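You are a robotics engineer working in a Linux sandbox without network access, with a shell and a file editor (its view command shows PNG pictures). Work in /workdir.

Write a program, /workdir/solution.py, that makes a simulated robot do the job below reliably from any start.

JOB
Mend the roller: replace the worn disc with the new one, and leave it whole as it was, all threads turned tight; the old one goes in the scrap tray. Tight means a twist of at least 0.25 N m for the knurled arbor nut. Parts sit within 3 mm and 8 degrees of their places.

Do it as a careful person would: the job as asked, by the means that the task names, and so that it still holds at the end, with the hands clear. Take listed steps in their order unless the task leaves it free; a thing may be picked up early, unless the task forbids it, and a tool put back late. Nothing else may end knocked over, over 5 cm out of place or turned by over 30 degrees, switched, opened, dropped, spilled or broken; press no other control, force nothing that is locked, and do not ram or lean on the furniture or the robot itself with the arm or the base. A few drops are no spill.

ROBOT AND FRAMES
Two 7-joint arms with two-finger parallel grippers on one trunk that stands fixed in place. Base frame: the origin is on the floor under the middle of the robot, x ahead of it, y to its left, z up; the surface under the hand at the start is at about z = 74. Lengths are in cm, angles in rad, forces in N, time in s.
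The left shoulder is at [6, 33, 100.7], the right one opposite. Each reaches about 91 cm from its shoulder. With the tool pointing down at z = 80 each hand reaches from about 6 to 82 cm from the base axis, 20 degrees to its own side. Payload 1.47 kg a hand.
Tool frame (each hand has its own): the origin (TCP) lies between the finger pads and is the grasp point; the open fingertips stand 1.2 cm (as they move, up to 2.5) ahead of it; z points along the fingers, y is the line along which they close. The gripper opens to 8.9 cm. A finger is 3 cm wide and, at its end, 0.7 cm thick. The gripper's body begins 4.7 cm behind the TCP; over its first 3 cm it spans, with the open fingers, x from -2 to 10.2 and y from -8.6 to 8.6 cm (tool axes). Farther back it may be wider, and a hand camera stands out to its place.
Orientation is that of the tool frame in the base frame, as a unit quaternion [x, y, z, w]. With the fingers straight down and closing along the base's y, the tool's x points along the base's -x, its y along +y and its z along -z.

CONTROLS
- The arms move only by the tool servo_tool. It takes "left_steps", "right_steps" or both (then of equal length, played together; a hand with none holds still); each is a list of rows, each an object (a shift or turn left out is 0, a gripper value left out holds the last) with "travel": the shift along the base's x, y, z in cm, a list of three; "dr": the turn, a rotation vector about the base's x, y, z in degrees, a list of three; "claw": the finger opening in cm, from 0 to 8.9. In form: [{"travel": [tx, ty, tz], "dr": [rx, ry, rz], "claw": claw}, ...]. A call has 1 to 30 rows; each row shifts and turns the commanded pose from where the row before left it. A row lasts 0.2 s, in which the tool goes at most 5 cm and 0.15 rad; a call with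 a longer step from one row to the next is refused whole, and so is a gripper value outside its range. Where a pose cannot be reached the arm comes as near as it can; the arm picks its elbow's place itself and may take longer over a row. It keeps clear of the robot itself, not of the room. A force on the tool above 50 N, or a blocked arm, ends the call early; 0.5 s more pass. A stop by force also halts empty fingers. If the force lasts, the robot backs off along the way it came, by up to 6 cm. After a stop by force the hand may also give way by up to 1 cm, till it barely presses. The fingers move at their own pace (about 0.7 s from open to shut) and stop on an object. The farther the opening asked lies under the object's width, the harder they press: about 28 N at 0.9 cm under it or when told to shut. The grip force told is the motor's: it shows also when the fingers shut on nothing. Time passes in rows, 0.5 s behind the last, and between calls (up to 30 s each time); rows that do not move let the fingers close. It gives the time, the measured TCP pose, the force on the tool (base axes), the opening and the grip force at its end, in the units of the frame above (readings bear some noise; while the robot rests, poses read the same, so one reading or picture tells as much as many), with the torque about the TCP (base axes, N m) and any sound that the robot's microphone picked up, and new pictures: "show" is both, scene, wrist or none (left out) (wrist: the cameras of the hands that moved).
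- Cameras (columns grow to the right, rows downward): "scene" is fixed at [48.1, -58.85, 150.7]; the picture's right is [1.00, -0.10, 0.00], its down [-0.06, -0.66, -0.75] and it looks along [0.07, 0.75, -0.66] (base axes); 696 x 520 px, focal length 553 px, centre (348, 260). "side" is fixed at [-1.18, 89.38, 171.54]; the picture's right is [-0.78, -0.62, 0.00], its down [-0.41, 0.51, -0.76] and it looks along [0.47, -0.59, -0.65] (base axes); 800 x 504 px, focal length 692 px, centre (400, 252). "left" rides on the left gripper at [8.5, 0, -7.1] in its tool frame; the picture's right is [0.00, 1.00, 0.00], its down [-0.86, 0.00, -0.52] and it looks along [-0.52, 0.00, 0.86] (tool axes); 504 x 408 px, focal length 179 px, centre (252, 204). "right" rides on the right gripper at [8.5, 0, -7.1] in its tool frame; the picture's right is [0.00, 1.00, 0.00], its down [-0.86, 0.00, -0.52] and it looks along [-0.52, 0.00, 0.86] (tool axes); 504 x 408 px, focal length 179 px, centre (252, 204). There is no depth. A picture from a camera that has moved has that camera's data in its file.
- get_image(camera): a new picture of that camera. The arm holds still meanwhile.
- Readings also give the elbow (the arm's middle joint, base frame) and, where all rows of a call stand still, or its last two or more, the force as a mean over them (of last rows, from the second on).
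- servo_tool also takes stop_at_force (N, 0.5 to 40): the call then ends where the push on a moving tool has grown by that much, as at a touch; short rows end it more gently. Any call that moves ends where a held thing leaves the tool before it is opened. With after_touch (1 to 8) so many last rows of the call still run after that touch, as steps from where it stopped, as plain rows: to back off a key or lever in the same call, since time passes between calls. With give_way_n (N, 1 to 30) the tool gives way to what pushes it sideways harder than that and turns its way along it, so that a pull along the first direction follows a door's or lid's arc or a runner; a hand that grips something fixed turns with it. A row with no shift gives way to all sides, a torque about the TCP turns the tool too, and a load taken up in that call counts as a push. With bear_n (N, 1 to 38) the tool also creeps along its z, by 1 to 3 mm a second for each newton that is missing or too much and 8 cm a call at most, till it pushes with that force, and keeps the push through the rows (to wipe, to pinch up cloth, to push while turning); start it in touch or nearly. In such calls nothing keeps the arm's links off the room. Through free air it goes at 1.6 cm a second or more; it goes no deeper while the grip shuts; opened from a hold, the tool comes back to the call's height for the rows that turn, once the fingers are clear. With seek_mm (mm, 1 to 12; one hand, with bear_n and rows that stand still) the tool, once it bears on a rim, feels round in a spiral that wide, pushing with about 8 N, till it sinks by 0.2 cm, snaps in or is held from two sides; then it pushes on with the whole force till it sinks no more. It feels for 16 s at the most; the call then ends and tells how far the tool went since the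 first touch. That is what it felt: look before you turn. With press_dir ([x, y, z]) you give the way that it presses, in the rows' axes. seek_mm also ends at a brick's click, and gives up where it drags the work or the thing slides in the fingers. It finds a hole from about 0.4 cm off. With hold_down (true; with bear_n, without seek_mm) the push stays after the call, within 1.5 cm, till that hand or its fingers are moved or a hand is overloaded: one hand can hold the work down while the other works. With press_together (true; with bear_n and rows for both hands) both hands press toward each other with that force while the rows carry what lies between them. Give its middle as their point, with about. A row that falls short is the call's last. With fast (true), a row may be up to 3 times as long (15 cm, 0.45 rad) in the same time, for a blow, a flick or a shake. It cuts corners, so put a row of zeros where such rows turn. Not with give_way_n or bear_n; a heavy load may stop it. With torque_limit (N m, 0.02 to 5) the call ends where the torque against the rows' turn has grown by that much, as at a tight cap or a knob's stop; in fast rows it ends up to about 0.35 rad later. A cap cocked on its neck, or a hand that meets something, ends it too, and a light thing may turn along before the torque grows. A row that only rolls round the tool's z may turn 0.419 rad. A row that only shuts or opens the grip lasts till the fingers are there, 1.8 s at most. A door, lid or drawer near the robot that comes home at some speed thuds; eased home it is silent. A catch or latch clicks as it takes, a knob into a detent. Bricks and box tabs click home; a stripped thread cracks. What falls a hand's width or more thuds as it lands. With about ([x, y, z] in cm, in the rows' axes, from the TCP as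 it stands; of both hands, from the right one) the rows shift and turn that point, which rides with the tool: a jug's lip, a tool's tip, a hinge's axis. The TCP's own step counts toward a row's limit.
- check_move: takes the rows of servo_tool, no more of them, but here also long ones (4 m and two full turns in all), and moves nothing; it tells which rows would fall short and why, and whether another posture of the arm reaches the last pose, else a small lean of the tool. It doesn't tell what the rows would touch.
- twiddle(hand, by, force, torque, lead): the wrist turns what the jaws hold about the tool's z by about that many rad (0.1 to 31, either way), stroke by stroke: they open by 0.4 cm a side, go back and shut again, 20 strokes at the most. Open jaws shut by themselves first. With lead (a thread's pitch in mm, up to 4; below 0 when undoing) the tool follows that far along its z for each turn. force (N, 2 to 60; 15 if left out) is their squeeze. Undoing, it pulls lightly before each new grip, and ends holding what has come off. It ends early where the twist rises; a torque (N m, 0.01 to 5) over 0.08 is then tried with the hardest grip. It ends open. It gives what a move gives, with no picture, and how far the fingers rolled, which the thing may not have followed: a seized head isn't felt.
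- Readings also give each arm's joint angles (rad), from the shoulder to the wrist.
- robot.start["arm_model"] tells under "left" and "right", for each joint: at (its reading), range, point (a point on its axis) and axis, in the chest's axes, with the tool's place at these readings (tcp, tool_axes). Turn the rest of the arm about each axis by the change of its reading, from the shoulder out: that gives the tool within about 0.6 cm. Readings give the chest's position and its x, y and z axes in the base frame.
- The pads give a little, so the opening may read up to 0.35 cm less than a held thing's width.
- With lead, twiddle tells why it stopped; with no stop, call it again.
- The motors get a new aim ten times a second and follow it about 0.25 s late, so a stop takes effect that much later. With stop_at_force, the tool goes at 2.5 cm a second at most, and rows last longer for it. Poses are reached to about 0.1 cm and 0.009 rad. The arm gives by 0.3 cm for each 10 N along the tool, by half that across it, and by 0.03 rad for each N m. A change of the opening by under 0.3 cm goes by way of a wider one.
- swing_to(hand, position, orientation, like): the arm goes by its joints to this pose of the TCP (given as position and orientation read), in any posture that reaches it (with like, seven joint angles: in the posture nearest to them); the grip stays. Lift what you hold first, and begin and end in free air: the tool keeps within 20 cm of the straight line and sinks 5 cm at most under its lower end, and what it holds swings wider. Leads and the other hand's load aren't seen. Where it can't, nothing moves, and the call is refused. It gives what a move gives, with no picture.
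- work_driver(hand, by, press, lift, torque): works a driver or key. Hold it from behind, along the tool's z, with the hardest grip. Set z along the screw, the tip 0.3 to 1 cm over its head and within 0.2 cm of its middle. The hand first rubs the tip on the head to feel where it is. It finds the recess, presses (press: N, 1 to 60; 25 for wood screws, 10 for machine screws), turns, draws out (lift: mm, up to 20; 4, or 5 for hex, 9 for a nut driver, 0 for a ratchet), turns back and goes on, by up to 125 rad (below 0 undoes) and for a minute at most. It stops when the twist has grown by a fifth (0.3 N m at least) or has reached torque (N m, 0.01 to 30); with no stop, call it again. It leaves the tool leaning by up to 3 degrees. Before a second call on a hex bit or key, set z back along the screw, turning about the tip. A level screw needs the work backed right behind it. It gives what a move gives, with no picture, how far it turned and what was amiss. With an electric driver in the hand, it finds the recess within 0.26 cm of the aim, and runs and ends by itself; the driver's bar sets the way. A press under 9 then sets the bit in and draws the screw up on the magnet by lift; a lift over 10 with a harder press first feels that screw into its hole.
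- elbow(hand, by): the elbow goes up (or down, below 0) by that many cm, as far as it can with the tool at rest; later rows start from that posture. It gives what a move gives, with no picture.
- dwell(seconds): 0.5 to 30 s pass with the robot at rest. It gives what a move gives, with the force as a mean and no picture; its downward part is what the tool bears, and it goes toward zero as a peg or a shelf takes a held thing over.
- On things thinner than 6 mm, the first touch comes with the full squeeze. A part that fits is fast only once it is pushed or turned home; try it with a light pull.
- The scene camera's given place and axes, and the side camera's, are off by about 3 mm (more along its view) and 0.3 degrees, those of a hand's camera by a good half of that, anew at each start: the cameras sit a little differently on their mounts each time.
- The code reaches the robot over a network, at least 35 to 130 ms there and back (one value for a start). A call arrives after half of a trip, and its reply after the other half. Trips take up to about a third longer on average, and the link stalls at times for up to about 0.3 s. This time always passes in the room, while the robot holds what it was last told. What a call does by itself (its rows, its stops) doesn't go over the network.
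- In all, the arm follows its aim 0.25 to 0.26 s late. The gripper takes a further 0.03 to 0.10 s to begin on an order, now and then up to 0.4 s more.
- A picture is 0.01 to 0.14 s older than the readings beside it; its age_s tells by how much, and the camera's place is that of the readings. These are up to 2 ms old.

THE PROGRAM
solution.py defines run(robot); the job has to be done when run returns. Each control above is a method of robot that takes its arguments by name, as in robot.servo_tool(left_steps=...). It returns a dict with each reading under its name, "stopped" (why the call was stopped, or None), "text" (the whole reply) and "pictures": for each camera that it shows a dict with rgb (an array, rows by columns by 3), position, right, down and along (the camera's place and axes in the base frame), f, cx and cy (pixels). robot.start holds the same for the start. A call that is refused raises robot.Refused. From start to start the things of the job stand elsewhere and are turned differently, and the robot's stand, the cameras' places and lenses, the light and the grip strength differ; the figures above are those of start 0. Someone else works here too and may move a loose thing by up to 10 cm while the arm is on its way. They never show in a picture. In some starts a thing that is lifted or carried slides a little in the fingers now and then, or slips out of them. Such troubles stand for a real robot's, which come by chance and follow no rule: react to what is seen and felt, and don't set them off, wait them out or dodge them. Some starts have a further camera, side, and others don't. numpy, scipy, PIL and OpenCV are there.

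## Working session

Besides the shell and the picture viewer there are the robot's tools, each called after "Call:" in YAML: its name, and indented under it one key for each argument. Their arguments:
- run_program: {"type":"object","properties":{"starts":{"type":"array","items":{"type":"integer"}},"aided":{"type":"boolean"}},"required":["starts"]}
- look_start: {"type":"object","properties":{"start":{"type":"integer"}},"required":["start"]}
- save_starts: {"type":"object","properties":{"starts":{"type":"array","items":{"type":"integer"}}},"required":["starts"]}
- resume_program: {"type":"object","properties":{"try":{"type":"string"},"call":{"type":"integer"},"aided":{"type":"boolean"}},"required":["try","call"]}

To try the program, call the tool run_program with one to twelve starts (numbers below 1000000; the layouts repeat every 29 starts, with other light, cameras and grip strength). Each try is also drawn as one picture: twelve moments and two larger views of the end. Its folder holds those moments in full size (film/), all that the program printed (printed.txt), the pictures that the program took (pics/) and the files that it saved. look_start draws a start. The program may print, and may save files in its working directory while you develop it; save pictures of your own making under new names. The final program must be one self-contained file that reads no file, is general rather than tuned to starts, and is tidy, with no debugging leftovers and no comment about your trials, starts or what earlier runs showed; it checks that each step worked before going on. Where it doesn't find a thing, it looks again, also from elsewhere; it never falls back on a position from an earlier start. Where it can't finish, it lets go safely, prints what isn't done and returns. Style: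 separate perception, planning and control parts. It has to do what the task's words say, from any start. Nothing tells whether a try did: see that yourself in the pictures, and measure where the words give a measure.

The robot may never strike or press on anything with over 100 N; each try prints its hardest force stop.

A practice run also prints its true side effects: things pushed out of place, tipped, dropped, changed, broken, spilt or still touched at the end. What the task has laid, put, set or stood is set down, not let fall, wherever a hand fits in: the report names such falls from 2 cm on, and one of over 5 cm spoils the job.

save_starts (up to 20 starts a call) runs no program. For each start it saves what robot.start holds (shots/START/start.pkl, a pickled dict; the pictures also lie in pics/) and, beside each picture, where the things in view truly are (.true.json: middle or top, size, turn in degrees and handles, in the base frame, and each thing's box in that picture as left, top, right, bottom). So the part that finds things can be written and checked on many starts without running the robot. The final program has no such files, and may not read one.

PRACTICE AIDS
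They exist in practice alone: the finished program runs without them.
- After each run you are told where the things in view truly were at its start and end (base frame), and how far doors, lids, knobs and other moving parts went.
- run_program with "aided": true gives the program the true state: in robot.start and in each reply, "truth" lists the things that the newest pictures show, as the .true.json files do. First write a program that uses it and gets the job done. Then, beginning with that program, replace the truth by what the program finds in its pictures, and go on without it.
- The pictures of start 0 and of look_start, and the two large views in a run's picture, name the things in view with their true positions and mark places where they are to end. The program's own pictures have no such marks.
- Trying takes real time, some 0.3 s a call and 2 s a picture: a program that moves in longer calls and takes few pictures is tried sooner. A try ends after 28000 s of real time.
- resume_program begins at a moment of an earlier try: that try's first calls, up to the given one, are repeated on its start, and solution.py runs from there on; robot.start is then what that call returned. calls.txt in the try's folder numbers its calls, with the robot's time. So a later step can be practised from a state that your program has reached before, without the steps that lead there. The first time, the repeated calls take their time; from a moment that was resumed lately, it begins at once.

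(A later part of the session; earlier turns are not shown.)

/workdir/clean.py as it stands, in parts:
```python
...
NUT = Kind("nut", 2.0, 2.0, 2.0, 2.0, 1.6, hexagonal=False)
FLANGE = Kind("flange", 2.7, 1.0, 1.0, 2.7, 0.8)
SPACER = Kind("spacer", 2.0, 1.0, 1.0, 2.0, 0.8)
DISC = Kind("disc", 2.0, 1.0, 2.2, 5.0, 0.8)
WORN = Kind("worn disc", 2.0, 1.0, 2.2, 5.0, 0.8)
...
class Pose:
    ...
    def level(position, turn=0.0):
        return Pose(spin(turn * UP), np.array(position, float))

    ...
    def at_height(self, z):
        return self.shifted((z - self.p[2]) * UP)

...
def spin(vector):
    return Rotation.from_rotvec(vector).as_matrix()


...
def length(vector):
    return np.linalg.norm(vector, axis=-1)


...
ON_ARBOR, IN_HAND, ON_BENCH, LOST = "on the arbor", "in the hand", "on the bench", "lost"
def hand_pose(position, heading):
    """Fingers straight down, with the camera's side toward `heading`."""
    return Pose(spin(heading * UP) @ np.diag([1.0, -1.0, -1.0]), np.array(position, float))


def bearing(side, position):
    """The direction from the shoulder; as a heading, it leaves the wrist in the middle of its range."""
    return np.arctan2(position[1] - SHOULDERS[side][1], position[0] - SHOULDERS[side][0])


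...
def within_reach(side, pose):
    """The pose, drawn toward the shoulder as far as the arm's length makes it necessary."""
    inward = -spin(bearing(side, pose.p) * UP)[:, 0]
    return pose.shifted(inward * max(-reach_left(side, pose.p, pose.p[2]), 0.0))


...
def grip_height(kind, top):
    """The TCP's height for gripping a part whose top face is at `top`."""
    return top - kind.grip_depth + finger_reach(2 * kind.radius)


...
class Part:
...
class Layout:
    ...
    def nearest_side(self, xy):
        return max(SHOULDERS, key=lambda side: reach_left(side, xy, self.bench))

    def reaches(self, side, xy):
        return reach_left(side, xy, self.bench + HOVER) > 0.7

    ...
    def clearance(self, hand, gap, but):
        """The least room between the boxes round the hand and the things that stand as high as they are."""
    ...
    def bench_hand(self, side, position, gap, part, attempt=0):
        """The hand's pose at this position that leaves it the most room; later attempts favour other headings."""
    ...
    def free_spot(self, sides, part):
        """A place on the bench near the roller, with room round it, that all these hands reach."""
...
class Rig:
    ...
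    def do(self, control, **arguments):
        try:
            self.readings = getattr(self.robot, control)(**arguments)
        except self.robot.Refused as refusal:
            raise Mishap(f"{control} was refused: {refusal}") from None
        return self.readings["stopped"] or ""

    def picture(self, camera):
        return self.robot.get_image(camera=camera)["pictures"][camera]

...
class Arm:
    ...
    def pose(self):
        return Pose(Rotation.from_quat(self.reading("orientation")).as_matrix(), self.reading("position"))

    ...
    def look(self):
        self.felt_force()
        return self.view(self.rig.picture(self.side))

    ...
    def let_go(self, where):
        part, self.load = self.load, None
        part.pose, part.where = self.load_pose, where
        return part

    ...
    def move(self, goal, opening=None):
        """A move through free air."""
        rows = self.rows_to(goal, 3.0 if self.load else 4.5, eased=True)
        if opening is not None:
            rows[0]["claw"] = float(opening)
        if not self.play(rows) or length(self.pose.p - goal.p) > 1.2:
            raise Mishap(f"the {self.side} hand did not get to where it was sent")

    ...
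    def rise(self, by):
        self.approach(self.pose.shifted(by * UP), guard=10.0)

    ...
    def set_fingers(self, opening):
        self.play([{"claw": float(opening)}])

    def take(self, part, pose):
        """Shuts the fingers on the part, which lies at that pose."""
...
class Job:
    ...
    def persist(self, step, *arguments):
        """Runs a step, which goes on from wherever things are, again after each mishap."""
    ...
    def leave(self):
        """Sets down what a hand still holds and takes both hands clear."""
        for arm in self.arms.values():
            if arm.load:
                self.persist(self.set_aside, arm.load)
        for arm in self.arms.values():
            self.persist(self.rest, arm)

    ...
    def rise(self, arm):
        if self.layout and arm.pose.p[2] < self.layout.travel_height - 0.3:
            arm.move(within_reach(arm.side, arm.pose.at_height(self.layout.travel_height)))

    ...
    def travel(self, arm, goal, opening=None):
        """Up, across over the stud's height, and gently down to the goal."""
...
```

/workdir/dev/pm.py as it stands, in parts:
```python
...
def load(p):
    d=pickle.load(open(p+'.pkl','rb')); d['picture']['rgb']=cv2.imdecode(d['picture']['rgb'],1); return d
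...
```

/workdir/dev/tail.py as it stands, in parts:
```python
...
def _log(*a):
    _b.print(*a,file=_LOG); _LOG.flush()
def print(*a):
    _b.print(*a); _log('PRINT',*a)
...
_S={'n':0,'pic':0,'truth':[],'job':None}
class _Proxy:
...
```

```bash
cd /workdir; cat dev/tail.py dev/pm.py; cat build.sh; ls runs; nproc; free -g | head -2
```

```text
# ---- dev hooks
import pickle as _pk, builtins as _b, traceback as _tb, time as _time
_LOG=open('log.txt','a')
def _log(*a):
    _b.print(*a,file=_LOG); _LOG.flush()
def print(*a):
    _b.print(*a); _log('PRINT',*a)
_np=lambda v,n=2:np.round(np.asarray(v,float),n).tolist()
_S={'n':0,'pic':0,'truth':[],'job':None}
class _Proxy:
    def __init__(s,r): s.r=r; s.start=r.start; s.Refused=r.Refused
    def __getattr__(s,name):
        f=getattr(s.r,name)
        def call(**k):
            _S['n']+=1
            try: r=f(**k)
            except Exception as e:
                _log('#%d'%_S['n'],name,'EXC',repr(e)[:300]); raise
            if 'truth' in r: _S['truth']=r['truth']
            if name=='get_image':
                _S['pic']=_S['n']
                j=_S['job']; cam=k['camera']; p=dict(r['pictures'][cam])
                p['rgb']=cv2.imencode('.png',np.asarray(p['rgb']))[1]
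                d={'picture':p,'cam':cam,'truth':r.get('truth'),'balance':j.rig.balances[cam]}
                if cam in j.arms:
                    a=j.arms[cam]; d.update(tool=(a.pose.R,a.pose.p),eye=(a.eye.R,a.eye.p),gap=a.gap,load=a.load and a.load.kind.name)
                _pk.dump(d,open('p%03d.pkl'%_S['n'],'wb'))
                _log('#%d'%_S['n'],'image',cam)
                return r
            if name=='dwell': h=_S.get('h','left')
            else: h=k.get('hand') or ('left' if 'left_steps' in k else 'right'); _S['h']=h
            rows=k.get(h+'_steps',[])
            what=name if not rows else '%dr %s%s'%(len(rows),_np(np.sum([q.get('travel',[0,0,0]) for q in rows],0)),' claw %.1f'%rows[0]['claw'] if 'claw' in rows[0] else '')
            if name=='twiddle': what+=' %.1f'%k['by']
            R=Rotation.from_quat(r[h+'_orientation']).as_matrix()
            ex=[x for x in r['text'].split('\n') if x and not x.startswith(('t:','left_','right_','chest','left joints allow','right joints allow','stopped in','stopped:','truth'))]
            _log('#%d t%.0f %s %s g%s -> p%s h%.1f lean%s F%s gap%.2f q7 %.1f %s %s'%(_S['n'],r['t'],h[0],what,k.get('stop_at_force','-'),r[h+'_position'],np.degrees(np.arctan2(R[1,0],R[0,0])),_np(np.degrees(R[:2,2]),1),r[h+'_force'],r[h+'_finger_gap'],r[h+'_joint angles'][6],('STOP '+r['stopped'][:75]) if r['stopped'] else '',' | '.join(ex)[:200]))
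            return r
        return call
_NAMES={'nut':'knurled arbor nut','flange':'roller flange'}
def _true(kind,p):
    o=[t for t in (_S['truth'] or []) if t['name']==_NAMES.get(kind.name,kind.name) and 'centre' in t]
    if not o: return ''
    t=min(o,key=lambda t:length(np.array(t['centre'])+[0,0,kind.height/2]-p))
    return ' TRUE %s yaw %.0f tilt %s'%(_np(np.array(t['centre'])+[0,0,kind.height/2]),np.degrees(wrap(np.radians(t['yaw']+90),SIXTH)),t['tilt'])
def _pose(q): return '%s turn %.1f tilt %s'%(_np(q.p),np.degrees(wrap(q.turn,SIXTH)),_np(np.degrees(q.R[:2,2]),1))
_fp=find_part
def find_part(view,kind,plane,reach,*a,**k):
    s=_fp(view,kind,plane,reach,*a,**k)
    _log('     find',kind.name,'r%.1f'%reach,a,{q:v for q,v in k.items() if q!='allowed'},'->',(_pose(s.pose)+' sup %.2f'%s.support) if s else 'NONE',_true(kind,(s.pose if s else plane).p))
    return s
_fh=find_held
def find_held(view,kind,grip):
    g=_fh(view,kind,grip)
    _log('     held',_np(grip.p),'->',g and (_np(g.p),_pose(view.tool@g)))
    return g
_ft=find_tray
def find_tray(grid,views):
    t=_ft(grid,views); _log('     tray',len(views),t and (_np(t.p),round(np.degrees(t.turn))),[(q['top'],q['yaw']%90) for q in (_S['truth'] or []) if q['name']=='scrap']); return t
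def _wrap(cls,name):
    f=getattr(cls,name)
    def g(self,*a,**k):
        _log('>>',name,*[getattr(getattr(x,'kind',None),'name',None) or getattr(x,'side',None) or (_np(x) if isinstance(x,(float,np.ndarray)) else '') for x in a])
        r=f(self,*a,**k)
        if name=='feel_top': _log('     top',r and round(r,2))
        if name in('take_off','measure_arbor','survey'): _log('     arbor',_np(self.layout.arbor,3),_np(self.layout.axis_places,3),_np(np.degrees(wrap(np.array(self.layout.hexagon_turns),SIXTH)),1),'eye',_np(self.worker.eye.p,3))
        return r
    g.__name__=name
    setattr(cls,name,g)
for _n in 'survey measure_arbor feel_top search take_off unscrew pick put_down scrap put_on thread_on tighten leave'.split(): _wrap(Job,_n)
_init=Job.__init__
def _i(self,robot): _S['job']=self; _init(self,robot)
Job.__init__=_i
_run=run
def run(robot):
    t0=_time.time(); _S['truth']=robot.start.get('truth')
    try: _run(_Proxy(robot))
    except Exception:
        _log(_tb.format_exc()); raise
    finally: _log('real s',round(_time.time()-t0))
"""pm.py out.png zoom cols  run/pNNN[:x,y,z,half] ...  -- montage of saved pictures, optional crop round a world point"""
import sys,pickle,cv2,numpy as np
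def load(p):
    d=pickle.load(open(p+'.pkl','rb')); d['picture']['rgb']=cv2.imdecode(d['picture']['rgb'],1); return d
if __name__=='__main__':
    out,size,cols=sys.argv[1],int(sys.argv[2]),int(sys.argv[3]); tiles=[]
    for a in sys.argv[4:]:
        p,_,c=a.partition(':'); d=load(p); pic=d['picture']; im=pic['rgb'][:,:,::-1].copy()
        if c:
            x,y,z,h=map(float,c.split(',')); v=np.array([x,y,z])-pic['position']
            dep=v@pic['along']; u=pic['cx']+pic['f']*(v@pic['right'])/dep; w=pic['cy']+pic['f']*(v@pic['down'])/dep; r=pic['f']*h/dep
            s=size/(2*r); M=np.array([[s,0,-s*(u-r)],[0,s,-s*(w-r)]]); im=cv2.warpAffine(im,M,(size,size),flags=cv2.INTER_CUBIC)
        else:
            s=size/im.shape[1]; im=cv2.resize(im,None,fx=s,fy=s,interpolation=cv2.INTER_CUBIC); im=np.pad(im,((0,size-im.shape[0]),(0,0),(0,0)))
        cv2.putText(im,p.split('_')[-1],(3,14),0,0.45,(0,255,255),1); tiles.append(im)
    while len(tiles)%cols: tiles.append(tiles[0]*0)
    cv2.imwrite(out,np.vstack([np.hstack(tiles[i:i+cols]) for i in range(0,len(tiles),cols)]))
#!/bin/bash
# build.sh [dev]
cd /workdir
cat src/a_head.py <(echo) src/b_perception.py <(echo) src/c_planning.py <(echo) src/d_control.py <(echo) src/e_job.py | python3 -c "
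import sys,re
s=sys.stdin.read()
s=re.sub(r'\n{3,}','\n\n\n',s)
sys.stdout.write(s)" > clean.py
if [ "$1" = dev ]; then cat clean.py dev/tail.py > solution.py; else cp clean.py solution.py; fi
python3 -c "import ast;ast.parse(open('solution.py').read())" && wc -l solution.py
004_start0
005_start0
006_start0
007_start23
008_start0
009_start0
010_start0
013_start0
014_start1
014_start23
014_start3
014_start6
015_start10
015_start11
015_start12
015_start13
015_start14
015_start15
015_start2
015_start4
015_start5
015_start7
015_start8
015_start9
016_start14
016_start2
016_start9
017_start14
017_start2
017_start5
017_start9
2
               total        used        free      shared  buff/cache   available
Mem:               3           0           3           0           0           3
```

```bash
cd /workdir; for d in runs/014_* runs/015_*; do grep -n -B3 "PRINT Trying" $d/log.txt | grep -E "STOP|PRINT" | cut -c1-200 | sed "s|^|$d |" | head -8; done | cut -c6-230; ls runs/015_start8/*.pkl | tail -30 | xargs -n1 basename | tr '\n' ' '
```

```text
015_start10 136:PRINT Trying again: the spacer slipped out of the fingers.
015_start11 110-#75 t346 l 30r [0.05, -0.15, -14.57] g5.0 -> p[42.83, -3.51, 88.99] h-44.7 lean[-0.1, 0.7] F[0.9, -0.7, -0.4] gap0.00 q7 0.0 STOP stopped in row 22 (left hand): the held thing left the tool; the c
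015_start11 111:PRINT Trying again: the disc slipped out of the fingers.
015_start11 159-#107 t414 l 12r [0.07, -0.11, -5.66] g4.0 -> p[36.0, 18.51, 78.51] h-109.7 lean[-0.2, 0.9] F[0.1, 0.0, 0.1] gap0.01 q7 -1.4 STOP stopped in row 11 (left hand): the held thing left the tool; the co
015_start11 160:PRINT Trying again: the spacer slipped out of the fingers.
015_start11 284:PRINT Trying again: the spacer does not sit well in the fingers.
015_start11 352-#248 t663 l 4r [0.16, -0.03, -1.78] g5.0 -> p[38.12, 0.37, 78.3] h-45.5 lean[-0.1, 0.0] F[-0.2, 0.2, 1.6] gap5.96 q7 0.2 STOP stopped in row 4 (left hand): the force on the tool changed by as much
015_start11 353:PRINT Trying again: the left hand met something on its way down.
015_start11 367-#258 t680 l 4r [-0.12, -0.01, -1.63] g5.0 -> p[38.01, 0.19, 78.34] h-33.5 lean[0.5, -0.0] F[-0.8, -0.7, 1.2] gap5.96 q7 0.4 STOP stopped in row 4 (left hand): the force on the tool changed by as m
015_start12 300-#221 t617 l 13r [10.36, -19.53, 0.04] g- -> p[65.19, 10.07, 98.89] h-39.4 lean[0.1, -0.4] F[-0.4, -0.2, 0.0] gap0.01 q7 -0.3 STOP stopped in row 12 (left hand): the held thing left the tool; the c
015_start12 301:PRINT Trying again: the spacer slipped out of the fingers.
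015_start13 74:PRINT Trying again: the nut slipped out of the fingers.
015_start13 109-#74 t320 l 7r [0.0, 0.0, 2.0] g8.0 -> p[56.5, 7.96, 93.24] h-26.4 lean[0.6, 0.1] F[-3.2, 2.1, 3.5] gap1.50 q7 0.0 STOP stopped in row 6 (left hand): the force on the tool changed by as much as w 
015_start13 110:PRINT Trying again: the disc slipped out of the fingers.
015_start13 112-#75 t322 l 2r [0.0, 0.0, 5.72] g- -> p[56.46, 7.98, 93.54] h-26.3 lean[-0.2, 0.9] F[5.4, -1.6, -4.2] gap1.19 q7 0.0 STOP stopped in row 2 (left hand): the force on the tool passed its limit at 53 
015_start13 113:PRINT Trying again: the left hand did not get to where it was sent.
015_start13 115-#76 t323 l 2r [0.0, 0.0, 5.42] g- -> p[56.47, 8.0, 93.59] h-26.2 lean[-0.9, 1.2] F[4.8, -2.1, -6.2] gap1.19 q7 0.0 STOP stopped in row 2 (left hand): the force on the tool passed its limit at 54  
015_start13 116:PRINT Trying again: the left hand did not get to where it was sent.
015_start13 118-#77 t324 l 2r [0.0, 0.0, 5.37] g- -> p[56.37, 8.02, 93.85] h-26.4 lean[-2.1, 1.7] F[5.0, -1.2, -4.2] gap1.19 q7 0.0 STOP stopped in row 2 (left hand): the force on the tool passed its limit at 57 
015_start8 346-#250 t655 r 12r [0.0, 0.0, 22.46] g- -> p[43.14, -33.48, 88.93] h-12.9 lean[0.7, 0.3] F[0.0, -0.2, 0.9] gap0.00 q7 0.2 STOP stopped in row 8 (right hand): the held thing left the tool; the command
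015_start8 347:PRINT Trying again: the flange slipped out of the fingers.
015_start8 419-#302 t740 r 12r [0.0, 0.0, 22.16] g- -> p[45.47, 0.58, 97.01] h40.2 lean[0.4, -0.2] F[0.5, 0.3, 1.5] gap0.00 q7 0.0 STOP stopped in row 12 (right hand): the held thing left the tool; the commanded
015_start8 420:PRINT Trying again: the nut slipped out of the fingers.
015_start8 476:PRINT Trying again: the nut is not felt on the arbor.
015_start8 500:PRINT Trying again: the nut is not where it was.
015_start8 530:PRINT Trying again: the nut is not where it was.
015_start8 584:PRINT Trying again: the nut is not where it was.
p395.pkl p398.pkl p403.pkl p407.pkl p411.pkl p414.pkl p417.pkl p420.pkl p423.pkl p428.pkl p432.pkl p436.pkl p439.pkl p442.pkl p445.pkl p448.pkl p451.pkl p454.pkl p457.pkl p462.pkl p466.pkl p470.pkl p473.pkl p476.pkl p479.pkl p482.pkl p485.pkl p488.pkl p491.pkl p496.pkl 
```

```bash
cd /workdir; ls runs/015_start13/*.pkl | xargs -n1 basename | tr '\n' ' '; echo; ls runs/015_start11/*.pkl | xargs -n1 basename | tr '\n' ' '; python3 dev/pm.py pics/m1.png 620 3 runs/015_start8/p306 runs/015_start13/p051 runs/015_start11/p079 runs/015_start11/p244 runs/015_start11/p254 runs/015_start8/p349; python3 - <<'E'
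import sys; sys.path.insert(0,'dev')
from pm import load
d=load('runs/015_start8/p306')
for t in d['truth']: print(t)
E
```

```text
p005.pkl p014.pkl p017.pkl p021.pkl p024.pkl p046.pkl p051.pkl p058.pkl p071.pkl 
p005.pkl p014.pkl p017.pkl p021.pkl p024.pkl p034.pkl p051.pkl p064.pkl p072.pkl p079.pkl p083.pkl p086.pkl p089.pkl p092.pkl p102.pkl p112.pkl p116.pkl p125.pkl p130.pkl p133.pkl p141.pkl p147.pkl p150.pkl p153.pkl p158.pkl p162.pkl p182.pkl p185.pkl p188.pkl p191.pkl p196.pkl p210.pkl p213.pkl p216.pkl p221.pkl p226.pkl p244.pkl p247.pkl p254.pkl p257.pkl p264.pkl p268.pkl p272.pkl p275.pkl p278.pkl p283.pkl p286.pkl p293.pkl p298.pkl p302.pkl p307.pkl p311.pkl p315.pkl p318.pkl p321.pkl p324.pkl p327.pkl p330.pkl p333.pkl p338.pkl p341.pkl p348.pkl p351.pkl {'name': 'disc', 'centre': [51.5, -17.0, 79.3], 'size': [10.0, 10.0, 2.2], 'yaw': -90.0, 'tilt': 0, 'foot_top_z': [78.2, 80.4]}
{'name': 'disc', 'centre': [51.5, -17.0, 82.5], 'size': [10.0, 10.0, 2.2], 'yaw': -90.0, 'tilt': 0, 'foot_top_z': [81.4, 83.6]}
{'name': 'spacer', 'centre': [51.5, -17.0, 84.1], 'size': [4.0, 4.0, 1.0], 'yaw': -90.0, 'tilt': 0, 'foot_top_z': [83.6, 84.6]}
{'name': 'disc', 'centre': [51.5, -17.0, 85.7], 'size': [10.0, 10.0, 2.2], 'yaw': -90.0, 'tilt': 0, 'foot_top_z': [84.6, 86.8]}
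{'name': 'disc', 'centre': [51.5, -17.0, 88.9], 'size': [10.0, 10.0, 2.2], 'yaw': -90.0, 'tilt': 0, 'foot_top_z': [87.8, 90.0]}
{'name': 'roller flange', 'centre': [51.5, -17.0, 90.5], 'size': [5.4, 5.4, 1.0], 'yaw': 150.0, 'tilt': 0, 'foot_top_z': [90.0, 91.0]}
{'name': 'knurled arbor nut', 'centre': [42.7, 8.0, 75.0], 'size': [4.0, 3.8, 2.0], 'yaw': -133.0, 'tilt': 180, 'foot_top_z': [74.0, 76.0]}
{'name': 'worn disc', 'centre': [66.6, -38.0, 75.5], 'size': [10.0, 10.0, 2.2], 'yaw': -116.0, 'tilt': 0, 'foot_top_z': [74.4, 76.6]}
{'name': 'scrap', 'top': [66.4, -38.0, 74.4], 'size': [15.2, 15.2], 'yaw': -100.0}
{'name': 'leaflet', 'centre': [73.3, 16.5, 87.3], 'size': [42.0, 19.3, 26.5], 'yaw': -105.0, 'tilt': 0, 'foot_top_z': [74.0, 100.5]}
```

View /workdir/pics/m1.png

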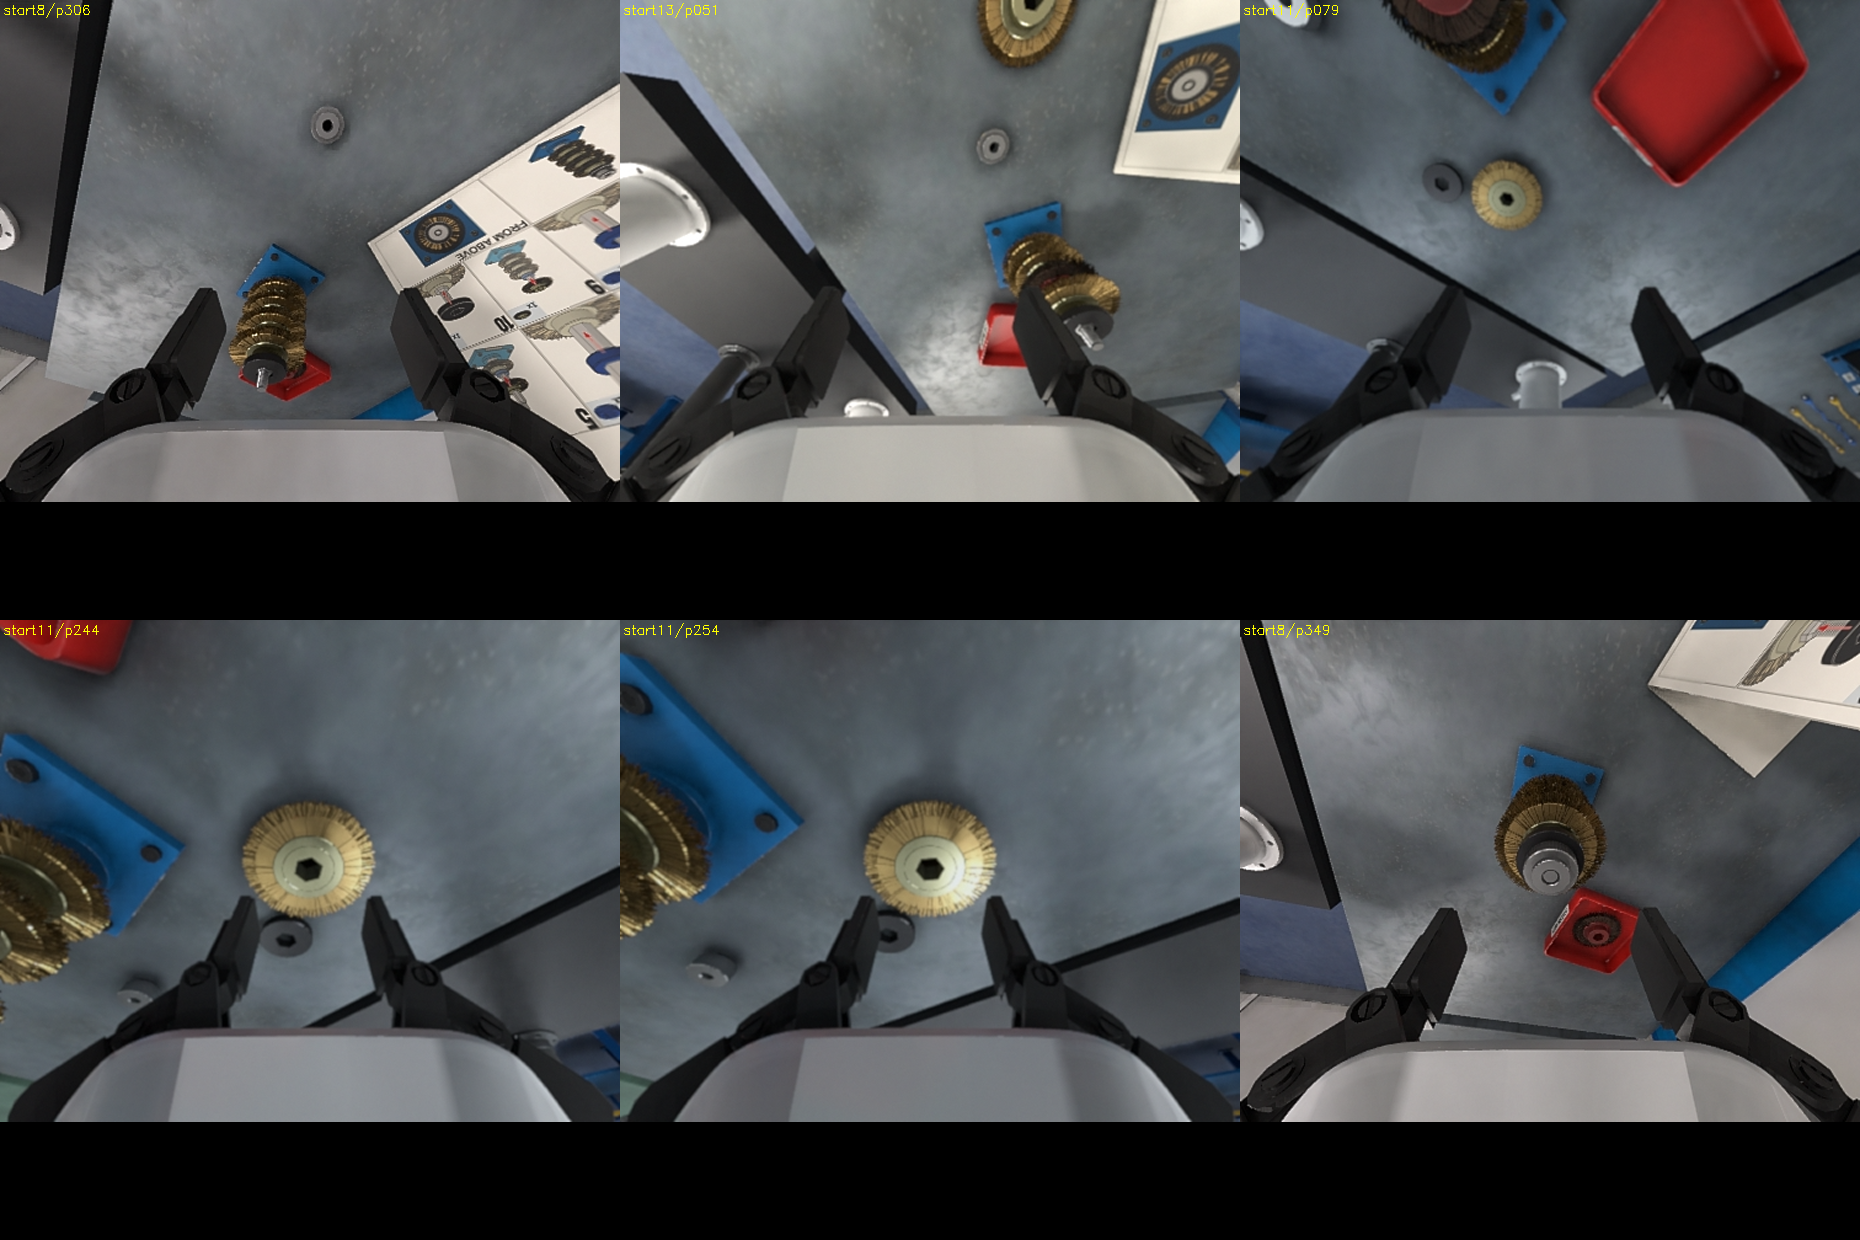

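```bash
cd /workdir; cat > exp/drops.py <<'E'

def dirn(a): return np.array([np.cos(a), np.sin(a), 0.0])
_TN={'nut':'knurled arbor nut','flange':'roller flange'}
def truth_of(job, part, known):
    name=_TN.get(part.kind.name,part.kind.name)
    for cam in (None,'scene','left','right'):
        if cam: job.rig.picture(cam)
        o=[t for t in _S['truth'] if t['name']==name and not (length(np.array(t['centre'][:2])-job.layout.arbor[:2])<0.5 and t['centre'][2]<part.seat-part.kind.height-0.1)
           and all(length(np.array(t['centre'])-k)>0.8 for k in known)]
        if o: return min(o,key=lambda t:length(np.array(t['centre'][:2])-part.pose.p[:2]))
def _exp(robot):
    job = Job(robot); views = job.persist(job.survey); job.persist(job.measure_arbor, views); lay = job.layout
    rng=np.random.default_rng(int(abs(lay.arbor[0]*1000)))
    A=job.worker; top=lay.arbor[2]; spare=lay.parts[0]; spare.seat=76.0
    order=[]
    for kind in (NUT, FLANGE, DISC, SPACER, WORN):
        order.append(Part(kind, Pose.level([*lay.arbor[:2], top]), ON_ARBOR, seat=top)); top-=kind.height
    for part in order+[spare]:
        if part is not spare: lay.parts.append(part)
        for k in range(3):
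            try:
                if part.where==ON_ARBOR: job.persist(job.take_off, part)
                else:
                    if not lay.reaches(A.side,part.pose.p): break
                    t=part.pose.p.copy()
                    hand=lay.bench_hand(A.side,[*t[:2],grip_height(part.kind,t[2])],2*part.kind.radius+2,part)
                    if lay.clearance(hand,2*part.kind.radius+2,part)<0.3: break
                    job.travel(A,hand,2*part.kind.radius+2); A.take(part,part.pose)
                known=[q.pose.p-[0,0,q.kind.height/2] for q in lay.parts if q is not part and q.kind is part.kind]
                spot=lay.free_spot([A.side],part); way=spot-lay.arbor[:2]; D=length(way)
                d=rng.uniform(2.5,D) if rng.random()<0.5 else D
                z=lay.travel_height if d<D else rng.uniform(84,lay.travel_height)
                xy=lay.arbor[:2]+way*d/D
                job.travel(A, hand_pose([*xy,z],bearing(A.side,xy)))
                tilt=0.0
                if d>8 and rng.random()<0.7:
                    tilt=rng.uniform(0.1,0.8); A.move(Pose(spin(tilt*dirn(rng.uniform(0,6.28)))@A.pose.R,A.pose.p))
                A.let_go(LOST); A.set_fingers(8.9)
                A.move(hand_pose([*xy,lay.travel_height],bearing(A.side,xy)+1.5)); A.rig.do('dwell',seconds=2.0); A.look(); first=_S['n']
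                t=truth_of(job,part,known)
                if t is None or t['centre'][2]<70: _log('   ## gone',part.kind.name,t); break
                c=np.array(t['centre']); part.pose=Pose.level([*c[:2],t['foot_top_z'][1]]); part.where=ON_BENCH; shots=[first]
                side=A.side if lay.reaches(A.side,c) else lay.nearest_side(c); B=job.arms[side]
                for off in (1.8,0.0,-1.8):
                    h=bearing(side,c)+off
                    for zz in (8,12,16,lay.travel_height-lay.bench):
                        hand=hand_pose([*(c-2.5*dirn(h))[:2],min(max(lay.bench+zz,part.pose.p[2]+4),lay.travel_height)],h)
                        if lay.clearance(hand,8.9,None)>1.0: break
                    job.rise(B); job.travel(B,hand.at_height(lay.travel_height),8.9); B.move(within_reach(side,hand)); B.look(); shots.append(_S['n'])
                _log('   ##',part.kind.name,'d %.1f z %.0f tilt %.0f'%(d,z,np.degrees(tilt)),'-> from arbor %.1f moved %.1f'%(length(c[:2]-lay.arbor[:2]),length(c[:2]-xy)),t['centre'],'tilt',t['tilt'],shots)
                _pk.dump(dict(kind=part.kind.name,truth=t,shots=shots,arbor=lay.arbor,tray=(lay.tray.R,lay.tray.p),seat=part.seat,drop=xy,others=[(q.kind.name,q.pose.p) for q in lay.parts if q is not part]),open('drop%03d.pk'%first,'wb'))
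                flat=t['tilt']<3 or (t['tilt']>177 and part.kind.extent<4)
                if not flat or c[2]>75.6: break
            except (Mishap,Failure) as e:
                _log('   ## mishap',part.kind.name,e); A.load=None; A.set_fingers(8.9); break
        if part.where==ON_ARBOR or (length(part.pose.p[:2]-lay.arbor[:2])<6 and part.pose.p[2]>82): break
    job.leave()
def run(robot):
    _S['truth']=robot.start.get('truth')
    try: _exp(_Proxy(robot))
    except Exception: _log(_tb.format_exc())
E
./build.sh; cat clean.py dev/tail.py exp/drops.py > solution.py
```

```text
1341 solution.py
```

Call:
run_program:
  starts: [0,2,3,4,5,8,9,10,11,13,14,15]
  aided: true

```text
start 0: the program ran to its end; ended at 995 s after 397 calls; force stops 0; side effects: br flange on the floor; br worn was dropped, not set down; br nut was dropped, not set down; br disc was dropped, not set down; br flange was dropped, not set down; br disc was dropped, not set down; picture: runs/018_start0/film.png
truly, at the start (base frame, cm): disc middle [61.5, 13.0, 79.3], turned -90.0 degrees; disc middle [61.5, 13.0, 82.5], turned -90.0 degrees; disc middle [50.7, 36.3, 75.1], turned 177.0 degrees; disc middle [61.5, 13.0, 88.9], turned -90.0 degrees; roller flange middle [61.5, 13.0, 90.5], turned -90.0 degrees; knurled arbor nut middle [61.5, 13.0, 92.0], turned -90.0 degrees; worn disc middle [61.5, 13.0, 85.7], turned -90.0 degrees; scrap top [57.7, -12.0, 74.4], turned -86.0 degrees; scrap tray middle [57.7, -12.0, 75.7], turned -86.0 degrees
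truly, at the end (base frame, cm): disc middle [61.5, 13.0, 79.3], turned -91.0 degrees; disc middle [61.5, 13.0, 82.5], turned -90.0 degrees; spacer middle [61.5, 13.0, 84.1], turned -93.0 degrees; disc middle [64.2, 23.0, 75.8], turned 92.0 degrees; spacer middle [54.7, 15.4, 76.0], turned -98.0 degrees; disc middle [48.2, 3.4, 75.1], turned -20.0 degrees; roller flange middle [72.6, -180.6, 0.5], turned 17.0 degrees; knurled arbor nut middle [47.4, 13.2, 75.0], turned -13.0 degrees; worn disc middle [47.7, 25.5, 75.1], turned -35.0 degrees; scrap top [57.7, -12.0, 74.4], turned -86.0 degrees

start 2: the program ran to its end; ended at 1091 s after 428 calls; force stops 0; side effects: br worn was dropped, not set down; br flange was dropped, not set down; br nut was dropped, not set down; br disc was dropped, not set down; br disc was dropped, not set down; picture: runs/018_start2/film.png
truly, at the start (base frame, cm): disc middle [61.5, 13.0, 79.3], turned -90.0 degrees; disc middle [61.5, 13.0, 82.5], turned -90.0 degrees; disc middle [62.3, 31.9, 75.1], turned -65.0 degrees; disc middle [61.5, 13.0, 88.9], turned -90.0 degrees; roller flange middle [61.5, 13.0, 90.5], turned -90.0 degrees; knurled arbor nut middle [61.5, 13.0, 92.0], turned -90.0 degrees; worn disc middle [61.5, 13.0, 85.7], turned -90.0 degrees; scrap top [61.5, -5.3, 74.4], turned -85.0 degrees; scrap tray middle [61.5, -5.3, 75.7], turned -85.0 degrees
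truly, at the end (base frame, cm): disc middle [61.5, 13.0, 79.3], turned -90.0 degrees; disc middle [61.5, 13.0, 82.5], turned -90.0 degrees; spacer middle [61.5, 13.0, 84.1], turned -90.0 degrees; disc middle [58.4, 30.2, 75.1], turned -67.0 degrees; spacer middle [45.5, 1.7, 74.5], turned 146.0 degrees; disc middle [48.9, 20.5, 75.1], turned -82.0 degrees; roller flange middle [52.3, 10.7, 74.5], turned -90.0 degrees; knurled arbor nut middle [-15.6, 13.7, 6.5], turned 38.0 degrees; worn disc middle [47.9, 12.2, 76.0], turned -56.0 degrees; scrap top [61.5, -5.5, 74.4], turned -85.0 degrees
Trying again: the left hand did not get to where it was sent.

start 3: the program ran to its end; ended at 914 s after 365 calls; force stops 1, the hardest at 50 N; side effects: br flange was dropped, not set down; br disc was dropped, not set down; br disc was dropped, not set down; picture: runs/018_start3/film.png
truly, at the start (base frame, cm): disc middle [51.5, -27.0, 79.3], turned -90.0 degrees; disc middle [51.5, -27.0, 82.5], turned -90.0 degrees; disc middle [57.4, -7.4, 75.1], turned -25.0 degrees; disc middle [51.5, -27.0, 88.9], turned -90.0 degrees; roller flange middle [51.5, -27.0, 90.5], turned -90.0 degrees; knurled arbor nut middle [51.5, -27.0, 92.0], turned -90.0 degrees; worn disc middle [51.5, -27.0, 85.7], turned -90.0 degrees; scrap top [66.9, -44.5, 74.4], turned -90.0 degrees
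truly, at the end (base frame, cm): disc middle [51.5, -27.0, 79.3], turned -90.0 degrees; disc middle [51.5, -27.0, 82.5], turned -90.0 degrees; spacer middle [51.5, -27.0, 84.1], turned -89.0 degrees; disc middle [59.5, -0.8, 75.1], turned -93.0 degrees; spacer middle [35.9, -16.9, 74.5], turned -10.0 degrees; disc middle [43.9, -37.1, 75.1], turned 15.0 degrees; roller flange middle [32.8, -25.4, 74.5], turned -75.0 degrees; knurled arbor nut middle [39.3, -4.2, 75.9], turned 41.0 degrees; worn disc middle [31.9, -29.0, 75.9], turned -102.0 degrees; scrap top [66.9, -44.5, 74.4], turned -90.0 degrees

start 4: the program ran to its end; ended at 768 s after 287 calls; force stops 0; side effects: br spacer is still touched; br worn was dropped, not set down; br nut was dropped, not set down; br disc was dropped, not set down; br flange was dropped, not set down; br disc was dropped, not set down; picture: runs/018_start4/film.png
truly, at the start (base frame, cm): disc middle [51.5, 23.0, 79.3], turned -90.0 degrees; disc middle [51.5, 23.0, 82.5], turned -90.0 degrees; disc middle [47.4, 41.9, 75.1], turned 147.0 degrees; disc middle [51.5, 23.0, 88.9], turned -90.0 degrees; roller flange middle [51.5, 23.0, 90.5], turned -90.0 degrees; knurled arbor nut middle [51.5, 23.0, 92.0], turned -90.0 degrees; worn disc middle [51.5, 23.0, 85.7], turned -90.0 degrees; scrap top [46.0, 0.2, 74.4], turned -116.0 degrees; scrap tray middle [46.0, 0.2, 75.7], turned -116.0 degrees
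truly, at the end (base frame, cm): disc middle [51.5, 23.0, 79.3], turned -90.0 degrees; disc middle [51.5, 23.0, 82.5], turned -90.0 degrees; spacer middle [51.5, 23.0, 84.1], turned -90.0 degrees; disc middle [43.2, 32.3, 75.8], turned 128.0 degrees; spacer middle [17.2, 30.5, 75.5], turned 180.0 degrees; disc middle [41.1, 19.7, 76.8], turned -99.0 degrees; roller flange middle [42.1, 24.7, 74.5], turned 25.0 degrees; knurled arbor nut middle [44.0, 18.7, 75.0], turned 98.0 degrees; worn disc middle [32.7, 39.4, 75.1], turned -87.0 degrees; scrap top [46.0, 0.2, 74.4], turned -116.0 degrees
Trying again: the left hand did not get to where it was sent.

start 5: the program ran to its end; ended at 865 s after 328 calls; force stops 0; side effects: br worn was dropped, not set down; br disc was dropped, not set down; br nut was dropped, not set down; br disc was dropped, not set down; picture: runs/018_start5/film.png
truly, at the start (base frame, cm): disc middle [61.5, 13.0, 79.3], turned -90.0 degrees; disc middle [61.5, 13.0, 82.5], turned -90.0 degrees; disc middle [41.8, 27.0, 75.1], turned -106.0 degrees; disc middle [61.5, 13.0, 88.9], turned -90.0 degrees; roller flange middle [61.5, 13.0, 90.5], turned -90.0 degrees; knurled arbor nut middle [61.5, 13.0, 92.0], turned -90.0 degrees; worn disc middle [61.5, 13.0, 85.7], turned -90.0 degrees; scrap top [62.5, -12.0, 74.4], turned -62.0 degrees
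truly, at the end (base frame, cm): disc middle [61.5, 13.0, 79.3], turned -89.0 degrees; disc middle [61.5, 13.0, 82.5], turned -90.0 degrees; spacer middle [61.5, 13.0, 84.1], turned -90.0 degrees; disc middle [48.3, 10.5, 75.8], turned -127.0 degrees; spacer middle [80.2, 23.1, 75.9], turned -87.0 degrees; disc middle [49.5, 0.1, 75.1], turned 64.0 degrees; roller flange middle [50.2, 14.7, 74.5], turned -123.0 degrees; knurled arbor nut middle [47.4, 18.5, 75.9], turned 146.0 degrees; worn disc middle [54.2, 23.2, 75.7], turned -58.0 degrees; scrap top [62.5, -12.0, 74.4], turned -62.0 degrees

start 8: the program ran to its end; ended at 769 s after 303 calls; force stops 0; side effects: br worn was dropped, not set down; br flange was dropped, not set down; br disc was dropped, not set down; br nut was dropped, not set down; picture: runs/018_start8/film.png
truly, at the start (base frame, cm): disc middle [51.5, -17.0, 79.3], turned -90.0 degrees; disc middle [51.5, -17.0, 82.5], turned -90.0 degrees; disc middle [35.8, -15.2, 75.1], turned 11.0 degrees; disc middle [51.5, -17.0, 88.9], turned -90.0 degrees; roller flange middle [51.5, -17.0, 90.5], turned -90.0 degrees; knurled arbor nut middle [51.5, -17.0, 92.0], turned -90.0 degrees; worn disc middle [51.5, -17.0, 85.7], turned -90.0 degrees; scrap top [66.4, -38.0, 74.4], turned -100.0 degrees
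truly, at the end (base frame, cm): disc middle [51.5, -17.0, 79.3], turned -90.0 degrees; disc middle [51.5, -17.0, 82.5], turned -90.0 degrees; spacer middle [51.5, -17.0, 84.1], turned -90.0 degrees; disc middle [36.1, -13.1, 75.1], turned 15.0 degrees; spacer middle [37.6, -28.1, 74.5], turned 100.0 degrees; disc middle [51.0, -28.4, 75.7], turned -117.0 degrees; roller flange middle [42.7, -2.5, 74.5], turned -48.0 degrees; knurled arbor nut middle [23.4, 24.5, 75.9], turned -27.0 degrees; worn disc middle [51.2, -4.5, 75.1], turned 89.0 degrees; scrap top [66.4, -38.0, 74.4], turned -100.0 degrees

start 9: the program ran to its end; ended at 909 s after 346 calls; force stops 0; side effects: br worn was dropped, not set down; br disc was dropped, not set down; br flange was dropped, not set down; picture: runs/018_start9/film.png
truly, at the start (base frame, cm): disc middle [51.5, -17.0, 79.3], turned -90.0 degrees; disc middle [51.5, -17.0, 82.5], turned -90.0 degrees; disc middle [42.3, -0.7, 75.1], turned -116.0 degrees; disc middle [51.5, -17.0, 88.9], turned -90.0 degrees; roller flange middle [51.5, -17.0, 90.5], turned -90.0 degrees; knurled arbor nut middle [51.5, -17.0, 92.0], turned -90.0 degrees; worn disc middle [51.5, -17.0, 85.7], turned -90.0 degrees; scrap top [42.1, -38.7, 74.4], turned -89.0 degrees; scrap tray middle [42.1, -38.7, 75.7], turned -89.0 degrees
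truly, at the end (base frame, cm): disc middle [51.5, -17.0, 79.3], turned -90.0 degrees; disc middle [51.5, -17.0, 82.5], turned -90.0 degrees; spacer middle [51.5, -17.0, 84.1], turned -90.0 degrees; disc middle [42.3, -0.7, 75.1], turned -116.0 degrees; spacer middle [43.6, -8.1, 74.5], turned -107.0 degrees; disc middle [32.2, -10.7, 75.1], turned -94.0 degrees; roller flange middle [34.0, -18.2, 74.5], turned -87.0 degrees; knurled arbor nut middle [42.7, -24.6, 75.0], turned -56.0 degrees; worn disc middle [37.7, -9.1, 76.8], turned -52.0 degrees; scrap top [42.1, -38.7, 74.4], turned -89.0 degrees; scrap tray middle [42.1, -38.7, 75.7], turned -89.0 degrees

start 10: the program ran to its end; ended at 1018 s after 419 calls; force stops 0; side effects: br worn was dropped, not set down; br flange was dropped, not set down; br disc was dropped, not set down; br nut was dropped, not set down; br disc was dropped, not set down; picture: runs/018_start10/film.png
truly, at the start (base frame, cm): disc middle [56.5, 28.0, 79.3], turned -90.0 degrees; disc middle [56.5, 28.0, 82.5], turned -90.0 degrees; disc middle [40.6, 40.8, 75.1], turned 101.0 degrees; disc middle [56.5, 28.0, 88.9], turned -90.0 degrees; roller flange middle [56.5, 28.0, 90.5], turned -90.0 degrees; knurled arbor nut middle [56.5, 28.0, 92.0], turned -90.0 degrees; worn disc middle [56.5, 28.0, 85.7], turned -90.0 degrees; scrap top [55.2, 1.3, 74.4], turned -62.0 degrees; scrap tray middle [55.2, 1.3, 75.7], turned -62.0 degrees
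truly, at the end (base frame, cm): disc middle [56.5, 28.0, 79.3], turned -90.0 degrees; disc middle [56.5, 28.0, 82.5], turned -90.0 degrees; spacer middle [56.5, 28.0, 84.1], turned -90.0 degrees; disc middle [48.3, 34.8, 75.9], turned 94.0 degrees; spacer middle [40.9, 6.3, 74.5], turned 136.0 degrees; disc middle [55.3, 44.9, 75.1], turned -67.0 degrees; roller flange middle [41.2, 23.6, 74.5], turned 113.0 degrees; knurled arbor nut middle [74.8, 59.6, 76.0], turned -171.0 degrees; worn disc middle [50.7, 18.8, 75.1], turned -13.0 degrees; scrap top [55.2, 1.3, 74.4], turned -62.0 degrees

start 11: the program ran to its end; ended at 1030 s after 403 calls; force stops 0; side effects: br worn was dropped, not set down; br disc was dropped, not set down; br nut was dropped, not set down; br flange was dropped, not set down; picture: runs/018_start11/film.png
truly, at the start (base frame, cm): disc middle [51.5, 13.0, 79.3], turned -90.0 degrees; disc middle [51.5, 13.0, 82.5], turned -90.0 degrees; disc middle [56.4, 36.0, 75.1], turned 40.0 degrees; disc middle [51.5, 13.0, 88.9], turned -90.0 degrees; roller flange middle [51.5, 13.0, 90.5], turned -90.0 degrees; knurled arbor nut middle [51.5, 13.0, 92.0], turned -90.0 degrees; worn disc middle [51.5, 13.0, 85.7], turned -90.0 degrees; scrap top [62.1, -7.4, 74.4], turned -88.0 degrees
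truly, at the end (base frame, cm): disc middle [51.5, 13.0, 79.3], turned -90.0 degrees; disc middle [51.5, 13.0, 82.5], turned -90.0 degrees; spacer middle [51.5, 13.0, 84.1], turned -90.0 degrees; disc middle [50.1, 27.5, 75.1], turned 56.0 degrees; spacer middle [34.5, -9.1, 74.5], turned -96.0 degrees; disc middle [35.2, -1.0, 75.1], turned -113.0 degrees; roller flange middle [33.9, 8.2, 74.5], turned -111.0 degrees; knurled arbor nut middle [39.5, 24.1, 75.0], turned -125.0 degrees; worn disc middle [46.7, 2.0, 75.7], turned -106.0 degrees; scrap top [62.1, -7.4, 74.4], turned -88.0 degrees

start 13: the program ran to its end; ended at 280 s after 50 calls; force stops 0; side effects: br nut on the floor; picture: runs/018_start13/film.png
truly, at the start (base frame, cm): disc middle [56.5, 8.0, 79.3], turned -90.0 degrees; disc middle [56.5, 8.0, 82.5], turned -90.0 degrees; disc middle [60.1, 36.6, 75.1], turned 124.0 degrees; disc middle [56.5, 8.0, 88.9], turned -90.0 degrees; roller flange middle [56.5, 8.0, 90.5], turned -90.0 degrees; knurled arbor nut middle [56.5, 8.0, 92.0], turned -90.0 degrees; worn disc middle [56.5, 8.0, 85.7], turned -90.0 degrees; scrap top [52.9, -12.6, 74.4], turned -113.0 degrees; scrap tray middle [52.9, -12.6, 75.7], turned -113.0 degrees
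truly, at the end (base frame, cm): disc middle [56.5, 8.0, 79.3], turned -90.0 degrees; disc middle [56.5, 8.0, 82.5], turned -90.0 degrees; disc middle [60.1, 36.6, 75.1], turned 124.0 degrees; disc middle [56.5, 8.0, 88.9], turned -90.0 degrees; roller flange middle [56.5, 8.0, 90.5], turned -90.0 degrees; knurled arbor nut middle [22.4, 69.2, 1.0], turned 95.0 degrees; worn disc middle [56.5, 8.0, 85.7], turned -90.0 degrees; scrap top [52.9, -12.6, 74.4], turned -113.0 degrees

start 14: the program ran to its end; ended at 391 s after 112 calls; force stops 0; side effects: br nut is still touched; picture: runs/018_start14/film.png
truly, at the start (base frame, cm): disc middle [51.5, -27.0, 79.3], turned -90.0 degrees; disc middle [51.5, -27.0, 82.5], turned -90.0 degrees; disc middle [51.2, -1.8, 75.1], turned -178.0 degrees; disc middle [51.5, -27.0, 88.9], turned -90.0 degrees; roller flange middle [51.5, -27.0, 90.5], turned -90.0 degrees; knurled arbor nut middle [51.5, -27.0, 92.0], turned -90.0 degrees; worn disc middle [51.5, -27.0, 85.7], turned -90.0 degrees; scrap top [47.6, -47.6, 74.4], turned -110.0 degrees; scrap tray middle [47.6, -47.6, 75.7], turned -110.0 degrees
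truly, at the end (base frame, cm): disc middle [51.5, -27.0, 79.3], turned -90.0 degrees; disc middle [51.5, -27.0, 82.5], turned -90.0 degrees; disc middle [51.2, -1.8, 75.1], turned -178.0 degrees; disc middle [51.5, -27.0, 88.9], turned -90.0 degrees; roller flange middle [21.3, -30.2, 74.5], turned -112.0 degrees; knurled arbor nut middle [-6.0, 7.7, 75.9], turned -40.0 degrees; worn disc middle [51.5, -27.0, 85.7], turned -90.0 degrees; scrap top [47.6, -47.6, 74.4], turned -110.0 degrees; scrap tray middle [47.6, -47.6, 75.7], turned -110.0 degrees
Trying again: the right hand did not get to where it was sent.
Trying again: the right hand did not get to where it was sent.
Trying again: the right hand did not get to where it was sent.
Trying again: the right hand did not get to where it was sent.
Trying again: the right hand did not get to where it was sent.
Trying again: the right hand did not get to where it was sent.
Trying again: the right hand did not get to where it was sent.
Trying again: the right hand did not get to where it was sent.
Trying again: the right hand did not get to where it was sent.
Trying again: the right hand did not get to where it was sent.
Trying again: the right hand did not get to where it was sent.
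Trying again: the right hand did not get to where it was sent.
Trying again: the right hand did not get to where it was sent.
Trying again: the right hand did not get to where it was sent.
Trying again: the right hand did not get to where it was sent.
Trying again: the right hand did not get to where it was sent.

start 15: the program ran to its end; ended at 1092 s after 447 calls; force stops 0; side effects: br worn was dropped, not set down; br disc was dropped, not set down; br nut was dropped, not set down; br disc was dropped, not set down; br flange was dropped, not set down; picture: runs/018_start15/film.png
truly, at the start (base frame, cm): disc middle [51.5, -7.0, 79.3], turned -90.0 degrees; disc middle [51.5, -7.0, 82.5], turned -90.0 degrees; disc middle [35.1, 2.6, 75.1], turned 0.0 degrees; disc middle [51.5, -7.0, 88.9], turned -90.0 degrees; roller flange middle [51.5, -7.0, 90.5], turned -90.0 degrees; knurled arbor nut middle [51.5, -7.0, 92.0], turned -90.0 degrees; worn disc middle [51.5, -7.0, 85.7], turned -90.0 degrees; scrap top [48.5, -32.2, 74.4], turned -113.0 degrees; scrap tray middle [48.5, -32.2, 75.7], turned -113.0 degrees
truly, at the end (base frame, cm): disc middle [51.5, -7.0, 79.3], turned -90.0 degrees; disc middle [51.5, -7.0, 82.5], turned -90.0 degrees; spacer middle [51.5, -7.0, 84.1], turned -90.0 degrees; disc middle [33.1, 0.0, 75.1], turned 1.0 degrees; spacer middle [37.5, -13.4, 75.5], turned -144.0 degrees; disc middle [49.3, 14.1, 75.1], turned -78.0 degrees; roller flange middle [57.9, 8.2, 74.5], turned -129.0 degrees; knurled arbor nut middle [34.6, -14.4, 75.0], turned -1.0 degrees; worn disc middle [46.5, 8.9, 76.3], turned -74.0 degrees; scrap top [48.5, -32.2, 74.4], turned -113.0 degrees; scrap tray middle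 [48.5, -32.2, 75.7], turned -113.0 degrees
```

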